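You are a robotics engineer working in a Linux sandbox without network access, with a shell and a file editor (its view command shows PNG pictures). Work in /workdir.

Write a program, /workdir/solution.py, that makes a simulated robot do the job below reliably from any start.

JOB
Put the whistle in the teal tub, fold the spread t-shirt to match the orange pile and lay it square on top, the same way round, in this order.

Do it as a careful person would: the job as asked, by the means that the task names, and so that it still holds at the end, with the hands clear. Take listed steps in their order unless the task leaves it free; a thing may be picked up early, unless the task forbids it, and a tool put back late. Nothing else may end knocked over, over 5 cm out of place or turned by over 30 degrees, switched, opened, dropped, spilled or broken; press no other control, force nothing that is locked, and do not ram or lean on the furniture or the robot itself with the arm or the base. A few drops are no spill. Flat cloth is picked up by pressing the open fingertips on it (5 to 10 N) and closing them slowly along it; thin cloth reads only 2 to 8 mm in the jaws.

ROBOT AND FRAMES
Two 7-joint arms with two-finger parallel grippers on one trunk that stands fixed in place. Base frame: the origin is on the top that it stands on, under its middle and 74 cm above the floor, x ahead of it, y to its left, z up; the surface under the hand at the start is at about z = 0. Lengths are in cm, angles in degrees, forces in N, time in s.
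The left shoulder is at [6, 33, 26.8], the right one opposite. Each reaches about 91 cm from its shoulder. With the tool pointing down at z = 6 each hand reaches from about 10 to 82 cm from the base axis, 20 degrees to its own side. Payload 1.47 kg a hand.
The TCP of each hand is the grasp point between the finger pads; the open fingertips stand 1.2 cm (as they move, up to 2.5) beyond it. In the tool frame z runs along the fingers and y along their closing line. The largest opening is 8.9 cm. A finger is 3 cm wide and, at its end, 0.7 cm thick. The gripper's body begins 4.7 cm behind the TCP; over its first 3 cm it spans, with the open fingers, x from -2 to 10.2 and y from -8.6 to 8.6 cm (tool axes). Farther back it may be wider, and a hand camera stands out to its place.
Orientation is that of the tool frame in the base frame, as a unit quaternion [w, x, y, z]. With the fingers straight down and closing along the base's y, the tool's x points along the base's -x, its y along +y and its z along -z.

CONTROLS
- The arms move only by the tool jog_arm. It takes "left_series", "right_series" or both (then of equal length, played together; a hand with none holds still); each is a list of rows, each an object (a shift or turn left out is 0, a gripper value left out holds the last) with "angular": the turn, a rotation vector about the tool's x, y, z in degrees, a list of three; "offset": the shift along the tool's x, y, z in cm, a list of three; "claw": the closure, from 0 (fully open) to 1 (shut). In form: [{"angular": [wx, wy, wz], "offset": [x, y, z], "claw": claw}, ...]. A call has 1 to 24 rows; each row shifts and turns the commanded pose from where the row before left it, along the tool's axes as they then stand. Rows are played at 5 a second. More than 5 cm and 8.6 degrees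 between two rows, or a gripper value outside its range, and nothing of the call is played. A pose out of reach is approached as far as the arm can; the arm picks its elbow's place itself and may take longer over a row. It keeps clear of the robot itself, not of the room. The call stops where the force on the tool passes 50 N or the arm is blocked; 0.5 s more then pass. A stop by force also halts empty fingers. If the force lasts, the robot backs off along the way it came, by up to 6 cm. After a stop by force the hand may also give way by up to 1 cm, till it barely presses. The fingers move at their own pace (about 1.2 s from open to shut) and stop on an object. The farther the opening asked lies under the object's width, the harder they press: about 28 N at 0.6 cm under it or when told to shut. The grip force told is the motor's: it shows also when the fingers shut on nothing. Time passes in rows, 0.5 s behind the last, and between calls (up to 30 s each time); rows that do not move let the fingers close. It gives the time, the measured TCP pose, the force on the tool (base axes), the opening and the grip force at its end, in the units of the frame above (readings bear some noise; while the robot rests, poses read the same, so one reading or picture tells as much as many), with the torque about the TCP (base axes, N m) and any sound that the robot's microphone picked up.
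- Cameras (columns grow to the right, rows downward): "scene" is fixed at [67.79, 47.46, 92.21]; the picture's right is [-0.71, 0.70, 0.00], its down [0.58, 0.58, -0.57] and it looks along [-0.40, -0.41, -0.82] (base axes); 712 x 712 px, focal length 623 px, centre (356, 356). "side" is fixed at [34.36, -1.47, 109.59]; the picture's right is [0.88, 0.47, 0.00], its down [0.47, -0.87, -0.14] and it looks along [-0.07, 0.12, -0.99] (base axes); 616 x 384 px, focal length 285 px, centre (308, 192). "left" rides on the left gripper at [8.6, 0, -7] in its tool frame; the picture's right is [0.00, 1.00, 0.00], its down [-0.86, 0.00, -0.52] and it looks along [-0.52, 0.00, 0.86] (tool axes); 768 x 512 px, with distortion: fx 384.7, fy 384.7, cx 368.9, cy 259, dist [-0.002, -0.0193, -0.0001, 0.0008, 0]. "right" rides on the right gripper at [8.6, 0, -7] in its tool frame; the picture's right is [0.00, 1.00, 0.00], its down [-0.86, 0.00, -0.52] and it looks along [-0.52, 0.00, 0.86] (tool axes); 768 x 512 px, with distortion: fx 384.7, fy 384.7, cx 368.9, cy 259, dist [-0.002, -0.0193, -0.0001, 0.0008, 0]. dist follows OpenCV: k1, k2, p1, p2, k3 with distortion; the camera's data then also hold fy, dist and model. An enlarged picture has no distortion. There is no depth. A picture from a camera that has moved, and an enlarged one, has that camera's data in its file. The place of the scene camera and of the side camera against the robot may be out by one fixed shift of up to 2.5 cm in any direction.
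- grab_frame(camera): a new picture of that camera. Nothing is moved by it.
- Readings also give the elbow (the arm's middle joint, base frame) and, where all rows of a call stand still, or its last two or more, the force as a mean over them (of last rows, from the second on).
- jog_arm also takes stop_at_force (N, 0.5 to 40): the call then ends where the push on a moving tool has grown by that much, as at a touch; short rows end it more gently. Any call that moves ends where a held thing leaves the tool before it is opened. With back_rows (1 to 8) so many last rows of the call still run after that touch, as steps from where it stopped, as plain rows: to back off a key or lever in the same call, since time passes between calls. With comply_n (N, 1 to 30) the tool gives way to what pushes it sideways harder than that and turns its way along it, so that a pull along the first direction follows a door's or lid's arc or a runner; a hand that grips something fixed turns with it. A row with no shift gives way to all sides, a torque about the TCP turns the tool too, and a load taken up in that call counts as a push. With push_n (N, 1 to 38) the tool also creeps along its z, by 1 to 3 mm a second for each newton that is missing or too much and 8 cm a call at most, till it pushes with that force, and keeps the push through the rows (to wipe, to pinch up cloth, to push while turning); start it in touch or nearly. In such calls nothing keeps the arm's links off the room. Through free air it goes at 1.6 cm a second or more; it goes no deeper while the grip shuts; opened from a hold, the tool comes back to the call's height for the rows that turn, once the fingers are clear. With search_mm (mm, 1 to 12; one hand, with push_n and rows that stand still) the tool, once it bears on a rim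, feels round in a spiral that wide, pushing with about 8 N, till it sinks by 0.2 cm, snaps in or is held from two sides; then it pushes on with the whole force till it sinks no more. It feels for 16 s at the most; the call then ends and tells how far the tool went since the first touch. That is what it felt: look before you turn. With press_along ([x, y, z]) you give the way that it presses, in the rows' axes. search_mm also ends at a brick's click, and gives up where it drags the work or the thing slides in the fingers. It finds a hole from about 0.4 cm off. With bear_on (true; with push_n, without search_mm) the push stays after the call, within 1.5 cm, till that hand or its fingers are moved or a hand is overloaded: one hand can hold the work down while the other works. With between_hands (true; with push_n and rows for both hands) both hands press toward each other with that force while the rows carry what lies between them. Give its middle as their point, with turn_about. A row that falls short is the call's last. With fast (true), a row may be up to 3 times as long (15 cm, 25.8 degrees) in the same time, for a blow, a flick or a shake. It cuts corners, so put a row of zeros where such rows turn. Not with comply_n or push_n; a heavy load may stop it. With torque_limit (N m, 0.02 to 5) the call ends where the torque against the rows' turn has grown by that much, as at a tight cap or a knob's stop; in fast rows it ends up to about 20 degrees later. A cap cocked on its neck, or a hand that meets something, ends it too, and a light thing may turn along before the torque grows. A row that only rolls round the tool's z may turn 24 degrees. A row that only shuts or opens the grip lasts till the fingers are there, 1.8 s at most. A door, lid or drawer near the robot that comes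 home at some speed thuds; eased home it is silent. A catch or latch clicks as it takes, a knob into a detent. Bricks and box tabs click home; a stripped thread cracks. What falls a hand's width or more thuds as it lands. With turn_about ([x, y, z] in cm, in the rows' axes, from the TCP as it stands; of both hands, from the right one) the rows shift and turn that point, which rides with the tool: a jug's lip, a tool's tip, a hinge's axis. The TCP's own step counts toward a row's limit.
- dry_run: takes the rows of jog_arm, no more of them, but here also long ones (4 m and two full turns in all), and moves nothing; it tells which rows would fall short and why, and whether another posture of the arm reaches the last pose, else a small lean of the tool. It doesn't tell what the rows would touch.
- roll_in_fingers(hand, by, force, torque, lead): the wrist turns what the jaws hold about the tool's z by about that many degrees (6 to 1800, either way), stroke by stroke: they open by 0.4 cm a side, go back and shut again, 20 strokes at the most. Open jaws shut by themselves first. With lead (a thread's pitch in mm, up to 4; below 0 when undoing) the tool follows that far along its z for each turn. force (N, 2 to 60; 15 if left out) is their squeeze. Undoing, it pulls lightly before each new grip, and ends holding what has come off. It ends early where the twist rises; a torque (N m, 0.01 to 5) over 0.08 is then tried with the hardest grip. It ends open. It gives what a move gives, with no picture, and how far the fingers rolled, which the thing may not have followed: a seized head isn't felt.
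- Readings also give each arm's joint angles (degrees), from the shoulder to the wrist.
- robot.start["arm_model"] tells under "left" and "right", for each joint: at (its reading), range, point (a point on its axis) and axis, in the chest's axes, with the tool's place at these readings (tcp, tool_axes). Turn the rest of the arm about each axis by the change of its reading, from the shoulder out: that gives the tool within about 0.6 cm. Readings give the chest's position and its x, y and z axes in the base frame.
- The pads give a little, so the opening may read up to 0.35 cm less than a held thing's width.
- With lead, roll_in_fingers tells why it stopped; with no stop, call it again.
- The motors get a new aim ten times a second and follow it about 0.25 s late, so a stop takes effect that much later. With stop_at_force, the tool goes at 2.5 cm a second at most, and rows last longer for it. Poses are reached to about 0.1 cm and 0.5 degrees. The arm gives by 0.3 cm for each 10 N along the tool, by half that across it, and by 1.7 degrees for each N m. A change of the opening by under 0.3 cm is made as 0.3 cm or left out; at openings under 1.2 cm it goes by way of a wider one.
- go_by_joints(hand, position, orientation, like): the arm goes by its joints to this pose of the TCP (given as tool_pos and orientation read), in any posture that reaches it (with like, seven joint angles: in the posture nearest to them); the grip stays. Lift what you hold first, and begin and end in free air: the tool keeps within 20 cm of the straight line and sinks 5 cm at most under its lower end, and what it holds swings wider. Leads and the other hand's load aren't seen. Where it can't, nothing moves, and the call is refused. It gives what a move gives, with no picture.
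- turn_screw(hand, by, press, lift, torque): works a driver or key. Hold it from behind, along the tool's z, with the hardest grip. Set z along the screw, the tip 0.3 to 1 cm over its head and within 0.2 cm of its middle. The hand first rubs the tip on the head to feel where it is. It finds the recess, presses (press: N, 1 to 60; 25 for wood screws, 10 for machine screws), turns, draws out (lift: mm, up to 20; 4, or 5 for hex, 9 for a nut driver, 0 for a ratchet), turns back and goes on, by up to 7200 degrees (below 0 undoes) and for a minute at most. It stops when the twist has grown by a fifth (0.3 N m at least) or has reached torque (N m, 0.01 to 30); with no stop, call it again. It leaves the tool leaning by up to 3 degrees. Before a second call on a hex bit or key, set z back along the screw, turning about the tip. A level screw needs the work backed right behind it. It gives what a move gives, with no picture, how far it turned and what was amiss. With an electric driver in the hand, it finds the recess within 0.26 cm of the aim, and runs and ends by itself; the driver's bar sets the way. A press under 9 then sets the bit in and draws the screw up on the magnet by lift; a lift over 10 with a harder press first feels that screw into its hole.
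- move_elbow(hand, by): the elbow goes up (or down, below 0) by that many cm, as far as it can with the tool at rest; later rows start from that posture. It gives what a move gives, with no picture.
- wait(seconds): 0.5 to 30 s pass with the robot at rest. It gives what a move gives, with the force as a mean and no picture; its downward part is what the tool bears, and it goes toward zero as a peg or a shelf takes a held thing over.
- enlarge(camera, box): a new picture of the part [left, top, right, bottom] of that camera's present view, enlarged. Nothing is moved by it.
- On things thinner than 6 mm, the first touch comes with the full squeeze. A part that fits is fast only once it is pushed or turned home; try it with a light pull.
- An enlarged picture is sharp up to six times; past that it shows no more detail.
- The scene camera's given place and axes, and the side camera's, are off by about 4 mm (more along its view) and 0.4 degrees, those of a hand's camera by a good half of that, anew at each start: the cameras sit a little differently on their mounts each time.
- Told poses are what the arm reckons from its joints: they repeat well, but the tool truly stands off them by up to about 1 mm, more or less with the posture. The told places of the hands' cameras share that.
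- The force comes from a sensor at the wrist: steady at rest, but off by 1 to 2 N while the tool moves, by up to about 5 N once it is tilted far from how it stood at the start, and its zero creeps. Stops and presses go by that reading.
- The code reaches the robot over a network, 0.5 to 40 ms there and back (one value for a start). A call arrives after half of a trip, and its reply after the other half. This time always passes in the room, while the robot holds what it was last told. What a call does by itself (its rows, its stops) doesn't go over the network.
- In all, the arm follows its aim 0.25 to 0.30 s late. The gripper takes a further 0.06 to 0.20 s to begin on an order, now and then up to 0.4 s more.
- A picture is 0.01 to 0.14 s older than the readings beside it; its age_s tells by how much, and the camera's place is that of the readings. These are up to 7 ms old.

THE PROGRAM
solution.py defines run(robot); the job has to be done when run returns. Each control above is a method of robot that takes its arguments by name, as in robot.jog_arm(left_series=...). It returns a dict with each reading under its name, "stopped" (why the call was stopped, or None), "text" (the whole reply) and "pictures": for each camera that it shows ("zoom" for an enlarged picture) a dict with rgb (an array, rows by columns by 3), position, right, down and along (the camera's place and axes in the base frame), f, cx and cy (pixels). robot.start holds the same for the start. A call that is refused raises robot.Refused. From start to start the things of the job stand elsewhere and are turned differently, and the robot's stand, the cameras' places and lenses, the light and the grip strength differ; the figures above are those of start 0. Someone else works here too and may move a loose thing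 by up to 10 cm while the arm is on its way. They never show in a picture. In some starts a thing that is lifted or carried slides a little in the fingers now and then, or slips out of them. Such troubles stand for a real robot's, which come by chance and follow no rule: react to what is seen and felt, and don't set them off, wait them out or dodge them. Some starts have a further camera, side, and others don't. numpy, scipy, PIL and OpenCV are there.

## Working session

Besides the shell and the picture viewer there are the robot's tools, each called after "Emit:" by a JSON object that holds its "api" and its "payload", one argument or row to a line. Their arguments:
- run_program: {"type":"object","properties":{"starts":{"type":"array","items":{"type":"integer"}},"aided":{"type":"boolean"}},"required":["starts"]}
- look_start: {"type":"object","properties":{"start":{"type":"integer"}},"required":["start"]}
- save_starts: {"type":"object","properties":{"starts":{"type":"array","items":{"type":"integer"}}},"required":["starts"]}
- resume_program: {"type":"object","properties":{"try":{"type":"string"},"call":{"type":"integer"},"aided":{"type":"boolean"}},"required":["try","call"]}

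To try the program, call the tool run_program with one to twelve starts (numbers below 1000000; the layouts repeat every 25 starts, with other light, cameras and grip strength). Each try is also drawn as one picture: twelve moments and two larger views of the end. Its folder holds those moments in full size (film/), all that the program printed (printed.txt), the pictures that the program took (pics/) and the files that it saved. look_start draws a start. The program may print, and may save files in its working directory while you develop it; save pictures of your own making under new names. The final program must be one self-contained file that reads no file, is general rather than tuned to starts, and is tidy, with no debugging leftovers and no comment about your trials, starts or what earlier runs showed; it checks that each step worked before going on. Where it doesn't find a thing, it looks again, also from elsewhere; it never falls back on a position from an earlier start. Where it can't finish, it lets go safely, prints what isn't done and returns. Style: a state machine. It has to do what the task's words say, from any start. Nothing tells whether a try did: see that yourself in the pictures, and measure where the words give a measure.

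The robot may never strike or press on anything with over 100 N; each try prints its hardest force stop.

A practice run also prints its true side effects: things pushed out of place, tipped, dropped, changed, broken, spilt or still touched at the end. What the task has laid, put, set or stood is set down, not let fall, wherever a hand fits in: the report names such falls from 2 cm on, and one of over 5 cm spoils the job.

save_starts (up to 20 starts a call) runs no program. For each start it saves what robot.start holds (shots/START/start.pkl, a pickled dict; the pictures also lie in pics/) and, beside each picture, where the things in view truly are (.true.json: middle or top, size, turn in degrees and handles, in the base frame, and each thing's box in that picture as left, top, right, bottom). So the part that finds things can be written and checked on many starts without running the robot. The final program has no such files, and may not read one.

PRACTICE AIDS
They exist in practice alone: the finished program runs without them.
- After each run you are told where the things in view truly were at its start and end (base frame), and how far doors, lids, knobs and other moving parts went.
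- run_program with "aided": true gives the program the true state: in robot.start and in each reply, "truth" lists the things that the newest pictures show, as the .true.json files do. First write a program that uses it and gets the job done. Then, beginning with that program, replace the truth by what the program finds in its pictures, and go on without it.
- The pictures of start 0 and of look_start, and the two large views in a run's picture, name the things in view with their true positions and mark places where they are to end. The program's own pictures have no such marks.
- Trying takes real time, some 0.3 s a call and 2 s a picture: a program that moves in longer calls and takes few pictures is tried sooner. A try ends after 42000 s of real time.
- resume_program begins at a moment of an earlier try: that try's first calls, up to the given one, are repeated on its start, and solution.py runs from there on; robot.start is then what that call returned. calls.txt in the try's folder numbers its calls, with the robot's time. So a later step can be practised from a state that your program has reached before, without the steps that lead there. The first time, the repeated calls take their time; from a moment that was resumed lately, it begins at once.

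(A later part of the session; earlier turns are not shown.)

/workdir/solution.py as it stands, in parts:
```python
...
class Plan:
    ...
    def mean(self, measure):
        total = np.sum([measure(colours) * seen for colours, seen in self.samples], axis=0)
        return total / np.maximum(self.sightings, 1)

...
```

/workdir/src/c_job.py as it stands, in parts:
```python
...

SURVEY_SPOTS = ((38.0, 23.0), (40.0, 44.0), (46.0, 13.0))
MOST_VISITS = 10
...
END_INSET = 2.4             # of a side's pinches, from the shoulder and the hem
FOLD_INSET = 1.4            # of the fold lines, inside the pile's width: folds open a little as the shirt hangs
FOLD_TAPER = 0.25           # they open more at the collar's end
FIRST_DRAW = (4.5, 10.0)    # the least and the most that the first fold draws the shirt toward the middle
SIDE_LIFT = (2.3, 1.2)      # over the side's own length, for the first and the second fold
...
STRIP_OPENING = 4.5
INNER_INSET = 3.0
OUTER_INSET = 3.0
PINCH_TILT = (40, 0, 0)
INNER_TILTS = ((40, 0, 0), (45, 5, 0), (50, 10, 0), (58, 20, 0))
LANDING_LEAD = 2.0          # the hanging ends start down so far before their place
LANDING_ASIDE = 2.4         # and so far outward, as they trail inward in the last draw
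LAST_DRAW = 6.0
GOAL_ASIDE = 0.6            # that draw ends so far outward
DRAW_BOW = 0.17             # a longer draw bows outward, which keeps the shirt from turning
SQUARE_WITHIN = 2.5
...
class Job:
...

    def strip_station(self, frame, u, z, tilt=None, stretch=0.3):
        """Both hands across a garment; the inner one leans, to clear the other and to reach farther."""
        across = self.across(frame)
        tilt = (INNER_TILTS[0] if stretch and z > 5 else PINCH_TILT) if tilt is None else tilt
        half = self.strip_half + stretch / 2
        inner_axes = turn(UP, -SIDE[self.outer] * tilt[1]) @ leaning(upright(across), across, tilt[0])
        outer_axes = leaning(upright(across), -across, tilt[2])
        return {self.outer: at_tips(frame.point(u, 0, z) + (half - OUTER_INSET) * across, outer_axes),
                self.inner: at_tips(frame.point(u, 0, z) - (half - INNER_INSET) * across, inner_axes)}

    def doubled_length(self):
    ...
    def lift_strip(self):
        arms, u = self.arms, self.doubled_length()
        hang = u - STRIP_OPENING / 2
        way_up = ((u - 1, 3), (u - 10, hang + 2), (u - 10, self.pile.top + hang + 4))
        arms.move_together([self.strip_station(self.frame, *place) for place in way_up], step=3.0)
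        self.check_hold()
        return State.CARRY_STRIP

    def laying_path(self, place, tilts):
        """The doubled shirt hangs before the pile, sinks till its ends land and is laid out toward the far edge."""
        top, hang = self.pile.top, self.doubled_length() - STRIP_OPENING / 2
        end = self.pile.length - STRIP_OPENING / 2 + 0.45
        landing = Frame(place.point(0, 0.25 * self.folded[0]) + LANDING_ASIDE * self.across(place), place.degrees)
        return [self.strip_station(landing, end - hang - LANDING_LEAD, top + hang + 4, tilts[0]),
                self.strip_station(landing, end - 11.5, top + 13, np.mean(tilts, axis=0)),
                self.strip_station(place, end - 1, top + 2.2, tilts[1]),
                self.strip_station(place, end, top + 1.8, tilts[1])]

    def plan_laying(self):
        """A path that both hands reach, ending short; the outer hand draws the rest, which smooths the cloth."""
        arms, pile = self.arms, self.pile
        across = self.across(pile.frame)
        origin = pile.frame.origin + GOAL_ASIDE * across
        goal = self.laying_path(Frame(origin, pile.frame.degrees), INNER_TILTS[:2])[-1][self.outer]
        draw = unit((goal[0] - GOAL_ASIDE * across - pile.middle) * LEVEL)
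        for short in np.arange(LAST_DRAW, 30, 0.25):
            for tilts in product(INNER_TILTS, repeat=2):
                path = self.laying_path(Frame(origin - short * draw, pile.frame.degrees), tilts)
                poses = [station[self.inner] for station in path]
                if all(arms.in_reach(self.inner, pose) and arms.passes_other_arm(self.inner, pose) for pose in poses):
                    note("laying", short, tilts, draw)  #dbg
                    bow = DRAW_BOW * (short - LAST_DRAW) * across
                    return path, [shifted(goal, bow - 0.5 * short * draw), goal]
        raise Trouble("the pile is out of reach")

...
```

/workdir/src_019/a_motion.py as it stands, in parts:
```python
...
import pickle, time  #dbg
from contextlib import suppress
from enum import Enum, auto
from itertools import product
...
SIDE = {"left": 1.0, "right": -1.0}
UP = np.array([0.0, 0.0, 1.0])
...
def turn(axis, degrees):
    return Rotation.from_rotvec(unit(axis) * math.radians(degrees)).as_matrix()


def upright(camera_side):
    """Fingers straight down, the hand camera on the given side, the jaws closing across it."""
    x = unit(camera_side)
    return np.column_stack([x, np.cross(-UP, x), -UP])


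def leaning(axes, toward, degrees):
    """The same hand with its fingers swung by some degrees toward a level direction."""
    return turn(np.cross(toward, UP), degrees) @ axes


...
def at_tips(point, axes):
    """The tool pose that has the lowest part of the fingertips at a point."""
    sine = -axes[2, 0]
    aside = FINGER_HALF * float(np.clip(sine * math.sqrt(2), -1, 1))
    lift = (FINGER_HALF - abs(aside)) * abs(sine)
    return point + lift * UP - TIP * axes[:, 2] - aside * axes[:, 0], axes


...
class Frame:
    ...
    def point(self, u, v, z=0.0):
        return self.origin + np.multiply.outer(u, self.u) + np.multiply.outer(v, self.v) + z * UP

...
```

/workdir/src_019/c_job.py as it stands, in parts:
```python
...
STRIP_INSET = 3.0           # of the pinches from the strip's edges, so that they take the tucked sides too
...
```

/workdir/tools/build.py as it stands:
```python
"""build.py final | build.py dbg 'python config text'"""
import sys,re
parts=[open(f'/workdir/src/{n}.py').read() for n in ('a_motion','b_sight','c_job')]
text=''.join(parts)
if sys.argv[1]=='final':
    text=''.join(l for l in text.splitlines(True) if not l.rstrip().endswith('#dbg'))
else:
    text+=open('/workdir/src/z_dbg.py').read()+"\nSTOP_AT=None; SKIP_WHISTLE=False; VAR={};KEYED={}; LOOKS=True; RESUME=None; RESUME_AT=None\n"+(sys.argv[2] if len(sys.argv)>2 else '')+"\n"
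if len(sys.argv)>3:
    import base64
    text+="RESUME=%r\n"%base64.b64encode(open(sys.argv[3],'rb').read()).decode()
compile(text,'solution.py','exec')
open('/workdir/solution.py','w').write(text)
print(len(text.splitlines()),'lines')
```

```bash
cd /workdir && cat src/b_sight.py
```

```text
# ---------------------------------------------------------------- sight

WHISTLE_HEIGHT = 1.8
TUB_HEIGHT, TUB_WALL = 4.0, 0.45


class View:
    """A picture from a hand's camera, with that hand's own fingers masked out."""

    def __init__(self, picture, opening):
        self.rgb = np.asarray(picture["rgb"])
        self.position = np.asarray(picture["position"], float)
        self.axes = np.column_stack([picture["right"], picture["down"], picture["along"]]).astype(float)
        self.f = np.array([picture["f"], picture.get("fy", picture["f"])], float)
        self.centre = np.array([picture["cx"], picture["cy"]], float)
        self.dist = np.asarray(picture.get("dist", np.zeros(5)), float)
        self.clear = np.ones(self.rgb.shape[:2], np.uint8)
        gap = max(0.0, 14 * opening - 6)
        finger = np.array([(gap, 32), (32 + 17 * opening, 32), (38 + 19.5 * opening, 78), (54 + 19.5 * opening, 78),
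                           (64 + 23 * opening, 135), (82 + 23 * opening, 135), (107 + 22 * opening, 175),
                           (250 + 14 * opening, 254), (gap, 254)])
        for mirror in (1, -1):
            cv2.fillPoly(self.clear, [np.int32(self.centre + finger * [mirror, 1])], 0)

    def pixels(self, points):
        local = (points - self.position) @ self.axes
        depth = np.maximum(local[..., 2], 1e-3)
        x, y = local[..., 0] / depth, local[..., 1] / depth
        k1, k2, p1, p2, k3 = self.dist
        r2 = np.minimum(x * x + y * y, 3.0)
        gain = 1 + r2 * (k1 + r2 * (k2 + r2 * k3))
        x, y = (x * gain + 2 * p1 * x * y + p2 * (r2 + 2 * x * x),
                y * gain + p1 * (r2 + 2 * y * y) + 2 * p2 * x * y)
        return np.clip(x * self.f[0] + self.centre[0], -9, 9999), np.clip(y * self.f[1] + self.centre[1], -9, 9999)

    def hide(self, points):
        """Masks out what lies between some points, with a margin."""
        hull = cv2.convexHull(np.int32(np.column_stack(self.pixels(points))))
        cv2.fillConvexPoly(self.clear, hull, 0)
        cv2.polylines(self.clear, [hull], True, 0, 44)

    def sample(self, points):
        """The colours seen at a grid of points, and which of them are in sight."""
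        column, row = (np.float32(a - 0.5) for a in self.pixels(points))
        colours = cv2.remap(self.rgb, column, row, cv2.INTER_LINEAR, borderMode=cv2.BORDER_REPLICATE)
        seen = cv2.remap(self.clear, column, row, cv2.INTER_NEAREST) > 0
        return cv2.GaussianBlur(colours.astype(np.float32), (0, 0), 0.7), seen


def orangeness(colours):
    return (colours[..., 0] - colours[..., 1]) / (colours.sum(-1) + 25.0)


def tealness(colours):
    return (np.minimum(colours[..., 1], colours[..., 2]) - colours[..., 0]) / (colours.sum(-1) + 12.0)


class Plan:
    """A top view of a level patch at some height, put together from several pictures."""

    def __init__(self, views, x_range, y_range, z, cell):
        self.cell = cell
        grid = np.meshgrid(np.arange(*x_range, cell), np.arange(*y_range, cell), indexing="ij")
        self.points = WORLD.point(*grid, z)
        self.samples = [view.sample(self.points) for view in views]
        self.sightings = np.sum([seen for _, seen in self.samples], axis=0)
        self.seen = self.sightings > 0

    @classmethod
    def around(cls, views, middle, radius, z, cell):
        x, y = middle[:2]
        return cls(views, (x - radius, x + radius), (y - radius, y + radius), z, cell)

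    @classmethod
    def of_table(cls, views, z=0.4, cell=0.2):
        return cls(views, (-3, 67), (-78, 78), z, cell)

    def mean(self, measure):
        total = np.sum([measure(colours) * seen for colours, seen in self.samples], axis=0)
        return total / np.maximum(self.sightings, 1)

    def cloth(self):
        score = self.mean(orangeness)
        if not (score > 0.15).any():
            return score > 0.15
        level = np.median(score[score > 0.15])
        core = ndimage.binary_opening(score > 0.75 * level, iterations=max(1, round(0.6 / self.cell)))
        core |= ndimage.binary_closing(core, np.ones((3, 3)), iterations=round(1.4 / self.cell))
        rim = ndimage.binary_dilation(core, np.ones((3, 3)), iterations=max(1, round(0.8 / self.cell)))
        return ndimage.binary_fill_holes(rim & (score > 0.48 * level))

    def blobs(self, mask, least):
        """The connected parts of a mask with at least so many square cm, the largest first."""
        labels, _ = ndimage.label(mask)
        areas = np.bincount(labels.ravel())[1:] * self.cell ** 2
        return [labels == k + 1 for k in np.argsort(-areas) if areas[k] >= least]

    def area(self, mask):
        return mask.sum() * self.cell ** 2

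    def middle(self, mask):
        return self.points[mask].mean(0) * LEVEL

    def nearest(self, masks, point):
        return min(masks, key=lambda mask: apart(self.middle(mask), point), default=None)


def hull_of(mask):
    filled = np.zeros(mask.shape, np.uint8)
    cv2.fillConvexPoly(filled, cv2.convexHull(np.argwhere(mask)[:, ::-1].astype(np.int32)), 1)
    return filled > 0


class Box:
    """The smallest level rectangle round some points; its frame's u runs the long way."""

    def __init__(self, points):
        middle, (a, b), degrees = cv2.minAreaRect(np.float32(points[:, :2]))
        self.frame = Frame(middle, degrees if a >= b else degrees + 90)
        self.middle, self.length, self.width = self.frame.origin, max(a, b), min(a, b)

    def holds(self, points, margin=0.0):
        u, v = self.frame.local(points)
        return (np.abs(u) < self.length / 2 + margin) & (np.abs(v) < self.width / 2 + margin)


def locate_tub(views):
    plan = Plan.of_table(views, TUB_HEIGHT / 2, 0.3)
    teal = np.any([seen & (tealness(colours) > 0.1) for colours, seen in plan.samples], axis=0)
    blobs = plan.blobs(ndimage.binary_opening(teal, iterations=2), 25)
    return Box(plan.points[blobs[0]]) if blobs else None


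def measure_tub(view, near):
    """The tub's footprint: what its outline covers both at the table's level and at its rim's."""
    covered = True
    for z in (0.0, TUB_HEIGHT):
        plan = Plan.around([view], near, 22, z, 0.1)
        blobs = plan.blobs(ndimage.binary_opening(plan.mean(tealness) > 0.1, iterations=2), 20)
        if not blobs:
            return None
        covered = covered & hull_of(blobs[0])
    return Box(plan.points[covered]) if plan.area(covered) > 30 else None


def black_area_in(view, tub):
    """How many square cm on the tub's floor are dark and much less teal than the rest of it."""
    plan = Plan.around([view], tub.middle, 8, WHISTLE_HEIGHT, 0.1)
    colours, seen = plan.samples[0]
    colours = cv2.GaussianBlur(colours, (0, 0), 1.5)
    floor = seen & tub.holds(plan.points, -TUB_WALL)
    greyness = (colours[..., 0] + 1) / (colours[..., 1:].min(-1) + 6)
    level = np.median(greyness[floor])
    black = floor & (greyness > level + 0.25 * (1 - level)) & (colours.max(-1) < 130)
    return plan.area(ndimage.binary_opening(black, iterations=3))


class Whistle:
    """A dark shape taken for the whistle: its round barrel, the way its mouthpiece points and its contrast."""

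    def __init__(self, plan, mask, contrast):
        self.box = Box(plan.points[mask])
        depth = ndimage.distance_transform_edt(mask) * plan.cell
        self.barrel = plan.middle(depth > 0.85 * depth.max())
        distance = apart(plan.points, self.barrel)
        self.mouth = unit(plan.middle(mask & (distance > 0.7 * distance[mask].max())) - self.barrel)
        self.whole = depth.max() > 0.85 and 4.2 < self.box.length < 7.5
        outside = ndimage.distance_transform_edt(~mask) * plan.cell
        self.contrast = np.percentile(contrast[(0.4 < outside) & (outside < 1.2)], 15)
        self.by_cloth = plan.area((outside < 2.0) & (plan.mean(orangeness) > 0.15)) > 0.5


def whistles_in(plan):
    """Whistle shapes that stand out all round. They are darker and bluer than the table; its shadows are not bluer."""
    colours, seen = plan.samples[0]
    teal = tealness(colours) > 0.13
    plain = seen & ~teal & (orangeness(colours) < 0.12)
    if not plain.any():
        return []
    red, blue = colours[..., 0], colours[..., 2]
    warmth = np.median((red / (blue + 1))[plain])
    ground = cv2.medianBlur(np.uint8(red), 2 * round(4.5 / plan.cell) + 1)
    shade = np.where(teal, 1.0, np.clip((3 * red - 2 * warmth * blue) / (ground + 1.0), 0, 1))
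    cut_off = ndimage.binary_dilation(~seen, border_value=1)

    def darkest_whistle(dark):
        for level in (0.2, 0.3, 0.4, 0.5, 0.6):
            for mask in plan.blobs(ndimage.binary_fill_holes(dark & (shade < level)), 4.0)[:1]:
                if plan.area(mask) > 17 or (mask & cut_off).any():
                    return None
                whistle = Whistle(plan, mask, shade - level)
                if whistle.whole:
                    return whistle
        return None
    blobs = plan.blobs(ndimage.binary_opening(plain & (shade < 0.6) & (red < 0.75 * ground)), 4.0)
    return [whistle for whistle in map(darkest_whistle, blobs) if whistle and whistle.contrast > 0.08]


def line_fit(along, across):
    """A robust line across = offset + slope * along."""
    keep = np.ones(len(along), bool)
    for _ in range(4):
        slope, offset = np.polyfit(along[keep], across[keep], 1)
        error = np.abs(across - offset - slope * along)
        keep = error <= max(0.25, 2.0 * np.median(error))
    return np.array([offset, slope])


class Outline:
    """The outline of a garment, measured in a frame."""
    STEP = 0.4

    def __init__(self, points, frame):
        self.u, self.v = frame.local(points)

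    def _edge(self, along, across, sign, low, high):
        stations = np.arange(low, high, self.STEP)
        index = np.round((along - low) / self.STEP).astype(int)
        inside = (index >= 0) & (index < len(stations))
        ends = np.full(len(stations), -np.inf)
        np.maximum.at(ends, index[inside], sign * across[inside])
        found = np.isfinite(ends)
        if found.sum() < max(2, len(stations) // 2):
            raise NotSeen("an edge of the cloth is not where it should be")
        return stations[found], sign * (ends[found] + 0.05)

    def side(self, sign, low, high):
        return self._edge(self.u, self.v, sign, low, high)

    def end(self, sign, low, high):
        return self._edge(self.v, self.u, sign, low, high)

    def half_width(self, sign, low, high):
        return sign * float(np.median(self.side(sign, low, high)[1]))

    def top(self):
        return float(np.percentile(self.u, 0.03))

    def bottom(self):
        return float(np.median(self.end(1, -6, 6)[1]))

    def middle_line(self, low, high):
        return (line_fit(*self.side(1, low, high)) + line_fit(*self.side(-1, low, high))) / 2


def square_frames(plan, mask):
    """The four frames at the middle of a shape along which most of its outline runs straight."""
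    edge = plan.points[mask & ~ndimage.binary_erosion(mask)]

    def sharpness(degrees):
        counts = [np.bincount(((a - a.min()) / 0.2).astype(int)) for a in Frame((0, 0), degrees).local(edge)]
        return sum((ndimage.gaussian_filter1d(c.astype(float), 1.5, mode="constant") ** 2).sum() for c in counts)
    angle = max(np.arange(-45, 45, 0.5), key=sharpness)
    return [Frame(plan.middle(mask), angle + 90 * k) for k in range(4)]


class Shirt:
    """The spread shirt: its frame has the origin on its middle line, level with the collar's tips."""

    def __init__(self, plan, mask):
        points = plan.points[mask]

        def sleeves_ahead(frame):
            u, v = frame.local(points)
            middle = (v.max() + v.min()) / 2
            spread = np.abs(v - middle)
            return -u[spread > 0.9 * spread.max()].mean() - 3 * abs(middle)
        frame = max(square_frames(plan, mask), key=sleeves_ahead)
        for _ in range(2):
            outline = Outline(points, frame)
            top, hem = outline.top(), outline.bottom()
            frame = frame.along(top, *outline.middle_line((top + hem) / 2, hem - 2))
        outline = Outline(points, frame)
        self.frame, self.length = frame, outline.bottom()
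        self.half_body = np.mean([outline.half_width(s, self.length / 2, self.length - 2) for s in (1, -1)])
        self.half_span = (np.percentile(outline.v, 99.98) - np.percentile(outline.v, 0.02)) / 2
        self.top_edge = outline.end(-1, -self.half_body, self.half_body)

    def shoulder(self, v):
        """How far down the top edge lies at a distance from the middle line."""
        return float(np.mean(np.interp([-v, v], *self.top_edge)))


def height_of(views, middle):
    """The height at which two views of a patterned top agree best."""
    def agreement(z):
        (a, seen_a), (b, seen_b) = Plan.around(views, middle, 8, z, 0.15).samples
        a, b = (grey - cv2.GaussianBlur(grey, (0, 0), 8) for grey in (a.sum(-1), b.sum(-1)))
        return np.corrcoef(a[seen_a & seen_b], b[seen_a & seen_b])[0, 1]
    return float(max(np.arange(1.0, 12.0, 0.1), key=agreement))


class Pile:
    """Folded shirts seen from above: the frame's origin is the middle of their collar edge."""

    def __init__(self, views, near, collar_to_hem):
        self.height = height_of(views, near)
        self.top = self.height + 0.5
        plan = Plan.around(views[-1:], near, 25, self.height - 1.0, 0.15)
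        blob = plan.nearest(plan.blobs(plan.cloth(), 250), near)
        if blob is None:
            raise NotSeen("the pile is not in sight")
        mask = hull_of(blob)
        self.outline = plan.points[blob & ~ndimage.binary_erosion(blob)]
        printed = ndimage.binary_erosion(mask, iterations=8) & plan.seen & (plan.mean(orangeness) < 0.08)
        if plan.area(printed) > 10 and apart(plan.middle(printed), plan.middle(mask)) > 2:
            collar_to_hem = plan.middle(printed) - plan.middle(mask)
        frame = max(square_frames(plan, mask), key=lambda f: f.u @ collar_to_hem)
        outline = Outline(plan.points[mask], frame)
        self.frame = frame.along(outline.top(), *outline.middle_line(-7, 7))
        self.length = outline.bottom() - outline.top()
        self.width = outline.half_width(1, -7, 7) + outline.half_width(-1, -7, 7)
        self.middle = self.frame.point(self.length / 2, 0)

    def covers(self, points, margin=0.0):
        u, v = self.frame.local(points)
        return (-margin < u) & (u < self.length + margin) & (np.abs(v) < self.width / 2 + margin)

    def floor_at(self, point):
        """The height of what a thing at this point would lie on."""
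        return self.top if self.covers(point) else 0.0

    def follow(self, view):
        """Finds the pile again by its far end and sides; tells whether it has been moved."""
        plan = Plan.around([view], self.middle, 26, self.height - 1.0, 0.15)
        blobs = plan.blobs(plan.cloth() & (self.frame.local(plan.points)[0] > 4), 120)
        save_plan(plan, "follow.jpg", blobs[0] if blobs else None)  #dbg
        if not blobs or plan.area(ndimage.binary_dilation(blobs[0], iterations=3) & ~plan.seen) > 2:
            return False
        mask = hull_of(blobs[0])
        if Box(plan.points[mask]).width < 9:
            return False
        frame = max(square_frames(plan, mask), key=lambda f: f.u @ self.frame.u)
        outline = Outline(plan.points[mask], frame)
        end = outline.bottom()
        width = sum(outline.half_width(side, end - 11, end - 2) for side in (1, -1))
        frame = frame.along(end - self.length, *outline.middle_line(end - 11, end - 2))
        middle = frame.point(self.length / 2, 0)
        note("follow", middle - self.middle, frame.degrees - self.frame.degrees, width)  #dbg
        if apart(middle, self.middle) < 2.0 or abs(width - self.width) > 2.0:
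            return False
        self.frame, self.middle = frame, middle
        return True
```

```bash
cd /workdir && python3 tools/meas.py 021 017; cat tools/judge.py
```

```text
501 max 20.1 mid 19.7 fold 18.7 len 25.9 | in -0.9 out -0.5 near 1.7 far -0.2 | [18.8 19.6 20.6] 0.68 0.65 6.0 W2 
505 max 21.4 mid 18.6 fold 19.8 len 25.5 | in 0.8 out -0.9 near 1.0 far 0.1 | [20.  20.  20.4] 0.69 0.69 6.0 W3 
510 max 20.5 mid 20.1 fold 19.8 len 25.6 | in -0.6 out -0.4 near 0.7 far 0.5 | [19.1 20.1 21.1] 0.8 0.64 6.0 W1 
516 max 22.4 mid 21.7 fold 19.5 len 26.6 | in 1.6 out -0.6 near 2.2 far -0.0 | [19.3 19.9 21.9] 0.67 0.63 16.75 W1 
520 max 22.6 mid 21.0 fold 18.7 len 25.7 | in 1.2 out -0.2 near 1.2 far 0.1 | [19.1 19.5 19.9] 0.73 0.55 6.0 W2 
611 max 21.6 mid 20.5 fold 19.6 len 26.0 | in -0.2 out 0.3 near 1.0 far 0.6 | [19.4 19.6 20.4] 0.8 0.64 6.0 W4 
612 max 21.2 mid 20.6 fold 18.8 len 25.0 | in -0.6 out 0.3 near 1.1 far -0.4 | [19.4 19.7 19.9] 0.71 0.56 6.0 W1 
614 max 22.6 mid 21.2 fold 19.6 len 25.4 | in 1.8 out -0.7 near 1.0 far -0.0 | [20.1 20.5 20.8] 0.76 0.64 6.0 W4 
618 max 20.8 mid 19.6 fold 18.6 len 25.8 | in -0.9 out 0.1 near 1.1 far 0.3 | [20.2 18.7 18.5] 0.68 0.68 9.5 W2 
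619 max 21.6 mid 20.9 fold 19.3 len 24.8 | in 0.3 out -0.2 near 0.0 far 0.4 | [19.5 19.9 19.5] 0.69 0.71 6.0 W3 
621 max 21.3 mid 20.5 fold 19.1 len 25.2 | in 0.4 out -0.6 near 0.2 far 0.6 | [20.  19.8 20.5] 0.73 0.65 7.75 W4 
624 max 20.8 mid 19.9 fold 20.0 len 25.0 | in -0.3 out -0.5 near 0.9 far -0.3 | [19.9 20.4 21.3] 0.71 0.71 9.5 W1 
021 mean [21.41 20.37 19.29 25.52  0.22 -0.31  1.01  0.12] max [22.6 21.7 20.  26.6  1.8  0.3  2.2  0.6]
602 max 23.6 mid 21.3 fold 19.3 len 25.2 | in 1.7 out 0.4 near 0.9 far -0.1 |  
604 max 22.7 mid 22.1 fold 19.5 len 25.0 | in -0.5 out 1.8 near 0.8 far -0.2 |  
606 no top view
609 max 24.5 mid 22.4 fold 19.9 len 26.9 | in 2.8 out 0.2 near 1.0 far 1.5 |  
611 max 23.2 mid 21.4 fold 19.5 len 25.6 | in 1.0 out 0.7 near 0.4 far 0.8 |  
612 max 24.0 mid 21.6 fold 19.6 len 25.3 | in 1.9 out 0.6 near 1.4 far -0.5 |  
614 max 23.4 mid 21.0 fold 18.9 len 25.3 | in 1.3 out 0.6 near 1.3 far -0.4 |  
617 max 21.9 mid 19.9 fold 18.7 len 25.4 | in -0.3 out 0.7 near 1.2 far -0.2 |  
618 max 23.4 mid 21.2 fold 19.2 len 25.4 | in 0.3 out 1.6 near 0.7 far 0.3 |  
619 max 23.0 mid 21.4 fold 19.4 len 25.5 | in 1.1 out 0.4 near 0.6 far 0.5 |  
621 max 22.7 mid 21.1 fold 19.2 len 25.5 | in 0.6 out 0.6 near 0.7 far 0.4 |  
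624 max 24.7 mid 22.2 fold 18.9 len 25.4 | in 1.6 out 1.6 near 1.3 far -0.3 |  
017 mean [23.4  21.42 19.28 25.48  1.06  0.85  0.93  0.15] max [24.7 22.4 19.9 26.9  2.8  1.8  1.4  1.5]
"""judge.py RUN start... : top view (true pile rectangle, +-2.5) and two side views for each try"""
import sys,glob,pickle,json,cv2,numpy as np
sys.path.insert(0,'/workdir/tools')
from cam import load,loadj,project
run=sys.argv[1]; cols=[]
for s in sys.argv[2:]:
    d=glob.glob(f'/workdir/runs/{run}_*start{s}')[0] if not s.startswith('/') else s
    L=int(d.split('start')[-1].split('_')[0])%25
    t=[]
    for c in('scene','left','right'):
        a=json.load(open(f'/workdir/shots/{L}/pics/000_{c}.true.json')); t+=a['things'] if isinstance(a,dict) else a
    P=max([x for x in t if x['name']=='folded orange t-shirt' and 'centre' in x],key=lambda x:x['centre'][2])
    y=np.radians(P['yaw']-90); u=np.array([np.cos(y),np.sin(y),0]); v=np.array([-u[1],u[0],0]); c=np.array([*P['centre'][:2],0])
    f=glob.glob(d+'/s_*_top_*.jpg')
    if f: p=loadj(f[0])
    else: p=load([x for x in sorted(glob.glob(d+'/pics/*.png')) if 'scene' not in x and 'side' not in x][-1])
    R=1/8.; g=np.arange(-16.5,16.5,R)
    X=c+g[:,None,None]*u+g[None,:,None]*v+[0,0,5.3]
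    a,b=project(p,X); im=cv2.remap(p['rgb'],(a-.5).astype('f4'),(b-.5).astype('f4'),cv2.INTER_CUBIC)[:,:,::-1].copy()
    for m,col in((0,(255,255,0)),(2.5,(0,255,0))):
        q=lambda x:int(round((x+16.5)/R))
        for k in range(q(-10.75-m),q(10.75+m),5): im[q(-12.2-m),k]=col; im[q(12.2+m),k]=col
        for k in range(q(-12.2-m),q(12.2+m),5): im[k,q(-10.75-m)]=col; im[k,q(10.75+m)]=col
    cv2.putText(im,s[-12:],(2,12),0,.45,(255,0,0),1); col=[im]
    for tag in 'ab':
        f=glob.glob(d+f'/s_*_{tag}_*.jpg')
        if f:
            p=loadj(f[0]); sg=1 if (p['position']-c)@v>0 else -1
            e=unit=(c+[0,0,4]-p['position']); e/=np.linalg.norm(e); w=np.cross(u,e); w*=np.sign(w[2]); h=np.arange(8,-6.5,-R)
            X=c+[0,0,4]+h[:,None,None]*w*1.3-[0,0,3]+g[None,:,None]*u*1.4
            a,b=project(p,X); col.append(cv2.remap(p['rgb'],(a-.5).astype('f4'),(b-.5).astype('f4'),cv2.INTER_AREA)[:,:,::-1])
        else: col.append(np.zeros((116,264,3),np.uint8))
    cols.append(np.vstack(col))
rows=[np.hstack(cols[i:i+6]+[np.zeros_like(cols[0])]*(0 if len(cols)<=6 else 6-len(cols[i:i+6]))) for i in range(0,len(cols),6)]
cv2.imwrite('/workdir/view/j.png',np.vstack(rows))
```

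```bash
cd /workdir && cp -r src src_021 && python3 - <<'E'
p='src/c_job.py'; s=open(p).read()
def rep(a,b):
    global s
    assert s.count(a)==1,(a,s.count(a))
    s=s.replace(a,b)
rep('''FOLD_INSET = 1.4            # of the fold lines, inside the pile's width: folds open a little as the shirt hangs
FOLD_TAPER = 0.25           # they open more at the collar's end
''','''FOLD_INSET = 0.6            # of the fold lines, inside the pile's width: folds open a little as the shirt hangs
FOLD_TAPER = 0.15           # they open more at the collar's end
''')
rep('''INNER_INSET = 3.0
OUTER_INSET = 3.0
PINCH_TILT = (40, 0, 0)
INNER_TILTS = ((40, 0, 0), (45, 5, 0), (50, 10, 0), (58, 20, 0))
LANDING_LEAD = 2.0          # the hanging ends start down so far before their place
LANDING_ASIDE = 2.4         # and so far outward, as they trail inward in the last draw
LAST_DRAW = 6.0
GOAL_ASIDE = 0.6            # that draw ends so far outward
''','''STRIP_INSET = 5.0           # of its pinches, from its edges; held at the very edges it would hang flared
PINCH_TILT = Tilt(45, 0, 8)
CARRY_TILTS = (Tilt(55, 0, 20), Tilt(55, 10, 20), Tilt(58, 20, 20))     # more lean arches the strip and stiffens it
LANDING_LEAD = 2.0          # the hanging ends start down so far before their place
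LANDING_ASIDE = 1.6         # and so far outward, as they trail inward in the last draw
LAST_DRAW = 6.0
GOAL_BEYOND = 0.8           # that draw ends so far past the pile's edge, as the doubled shirt is a little longer
GOAL_ASIDE = 0.3            # and so far outward
''')
rep('''SURVEY_SPOTS = ((38.0''','''Tilt = namedtuple("Tilt", "inner_lean inner_turn outer_lean")

SURVEY_SPOTS = ((38.0''')
rep('''    def strip_station(self, frame, u, z, tilt=None, stretch=0.3):
        """Both hands across a garment; the inner one leans, to clear the other and to reach farther."""
        across = self.across(frame)
        tilt = (INNER_TILTS[0] if stretch and z > 5 else PINCH_TILT) if tilt is None else tilt
        half = self.strip_half + stretch / 2
        inner_axes = turn(UP, -SIDE[self.outer] * tilt[1]) @ leaning(upright(across), across, tilt[0])
        outer_axes = leaning(upright(across), -across, tilt[2])
        return {self.outer: at_tips(frame.point(u, 0, z) + (half - OUTER_INSET) * across, outer_axes),
                self.inner: at_tips(frame.point(u, 0, z) - (half - INNER_INSET) * across, inner_axes)}
''','''    def strip_station(self, frame, u, z, tilt=PINCH_TILT, stretch=0.3):
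        """Both hands across a garment, their fingers toward each other; the inner one leans most, to reach far."""
        across = self.across(frame)
        middle, half = frame.point(u, 0, z), (self.strip_half - STRIP_INSET + stretch / 2) * across
        inner = turn(UP, -SIDE[self.outer] * tilt.inner_turn) @ leaning(upright(across), across, tilt.inner_lean)
        outer = leaning(upright(across), -across, tilt.outer_lean)
        return {self.outer: at_tips(middle + half, outer), self.inner: at_tips(middle - half, inner)}
''')
rep('''        hang = u - STRIP_OPENING / 2
        way_up = ((u - 1, 3), (u - 10, hang + 2), (u - 10, self.pile.top + hang + 4))
''','''        hang, tilt = u - STRIP_OPENING / 2, CARRY_TILTS[0]
        way_up = ((u - 1, 3), (u - 10, hang + 2, tilt), (u - 10, self.pile.top + hang + 4, tilt))
''')
rep("STRIP_OPENING / 2 + 0.45","STRIP_OPENING / 2 + GOAL_BEYOND")
rep("top + 13, np.mean(tilts, axis=0)),","top + 13, Tilt(*np.mean(tilts, axis=0))),")
rep("INNER_TILTS[:2])[-1]","CARRY_TILTS[:2])[-1]")
rep("product(INNER_TILTS, repeat=2)","product(CARRY_TILTS, repeat=2)")
open(p,'w').write(s)
p='src/a_motion.py'; s=open(p).read()
rep("from contextlib import suppress\n","from collections import namedtuple\nfrom contextlib import suppress\n")
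open(p,'w').write(s)
E
grep -n "INNER_\|OUTER_INSET" src/*.py; python3 tools/build.py final; awk 'length>120' solution.py; python3 -m pyflakes solution.py 2>&1 | head; sed -n 1,60p tools/laytest.py
```

```text
1257 lines
python3.13: No module named pyflakes
import sys,json,pickle,os
os.chdir('/tmp')
exec(open('/workdir/solution.py').read())
if len(sys.argv)>1: exec(sys.argv[1])
LAST=[]
def note(*a): LAST[:]=a
for L in range(25):
    class R: start=pickle.load(open(f'/workdir/shots/{L}/start.pkl','rb'))
    t=[]
    for c in ('scene','side','left','right'):
        f=f'/workdir/shots/{L}/pics/000_{c}.true.json'
        if os.path.exists(f):
            d=json.load(open(f)); t=t+(d['things'] if isinstance(d,dict) else d)
    tb=[x for x in t if x['name']=='teal tub']
    if not tb: print(L,'no tub'); continue
    tb=tb[0]; c=tb.get('centre',tb.get('top'))
    P=max([x for x in t if x['name']=='folded orange t-shirt' and 'centre' in x],key=lambda x:x['centre'][2])
    j=Job(R); j.outer,j.inner=HANDS if P['centre'][1]>0 else HANDS[::-1]
    F=Frame(c,tb['yaw']); j.tub=Box(np.array([F.point(a*6.05,b*3.8) for a in(1,-1) for b in(1,-1)]))
    deg=wrap(2*(P['yaw']-90))/2+(180 if L==16 else 0)
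    p=object.__new__(Pile); p.length,p.width,p.top=24.0,21.2,4.3; p.middle=vec(*P['centre'][:2]); p.frame=Frame(p.middle-12*heading(deg),deg); j.pile=p
    class S: length=49.8
    j.shirt=S; j.strip_half=9.4; j.folded=[1,-1]
    path,goal=j.plan_laying(); hang=j.doubled_length()-STRIP_OPENING/2
    tips=[np.mean([st[h][0]+TIP*st[h][1][:,2] for h in HANDS],0) for st in path]
    best=99
    for a in np.linspace(0,1,60):
        m=tips[0]+(tips[1]-tips[0])*a; z=max(m[2]-hang,0); pts=m+np.linspace(-12,12,25)[:,None]*p.frame.v
        u,v=j.tub.frame.local(pts); d=np.hypot(np.maximum(abs(u)-6.05,0),np.maximum(abs(v)-3.8,0)).min()
        best=min(best,math.hypot(d,max(z-4,0)))
    # lying before the draw
    m=tips[-1]-hang*p.frame.u; pts=m+np.linspace(-12,12,25)[:,None]*p.frame.v
    u,v=j.tub.frame.local(pts); d=np.hypot(np.maximum(abs(u)-6.05,0),np.maximum(abs(v)-3.8,0)).min()
    print(L,'pile',P['centre'][:2],round(deg),'tub',c[:2],tb['yaw'],'short',LAST[1],LAST[2],'clear',round(best,1),'lying',round(d,1))
```

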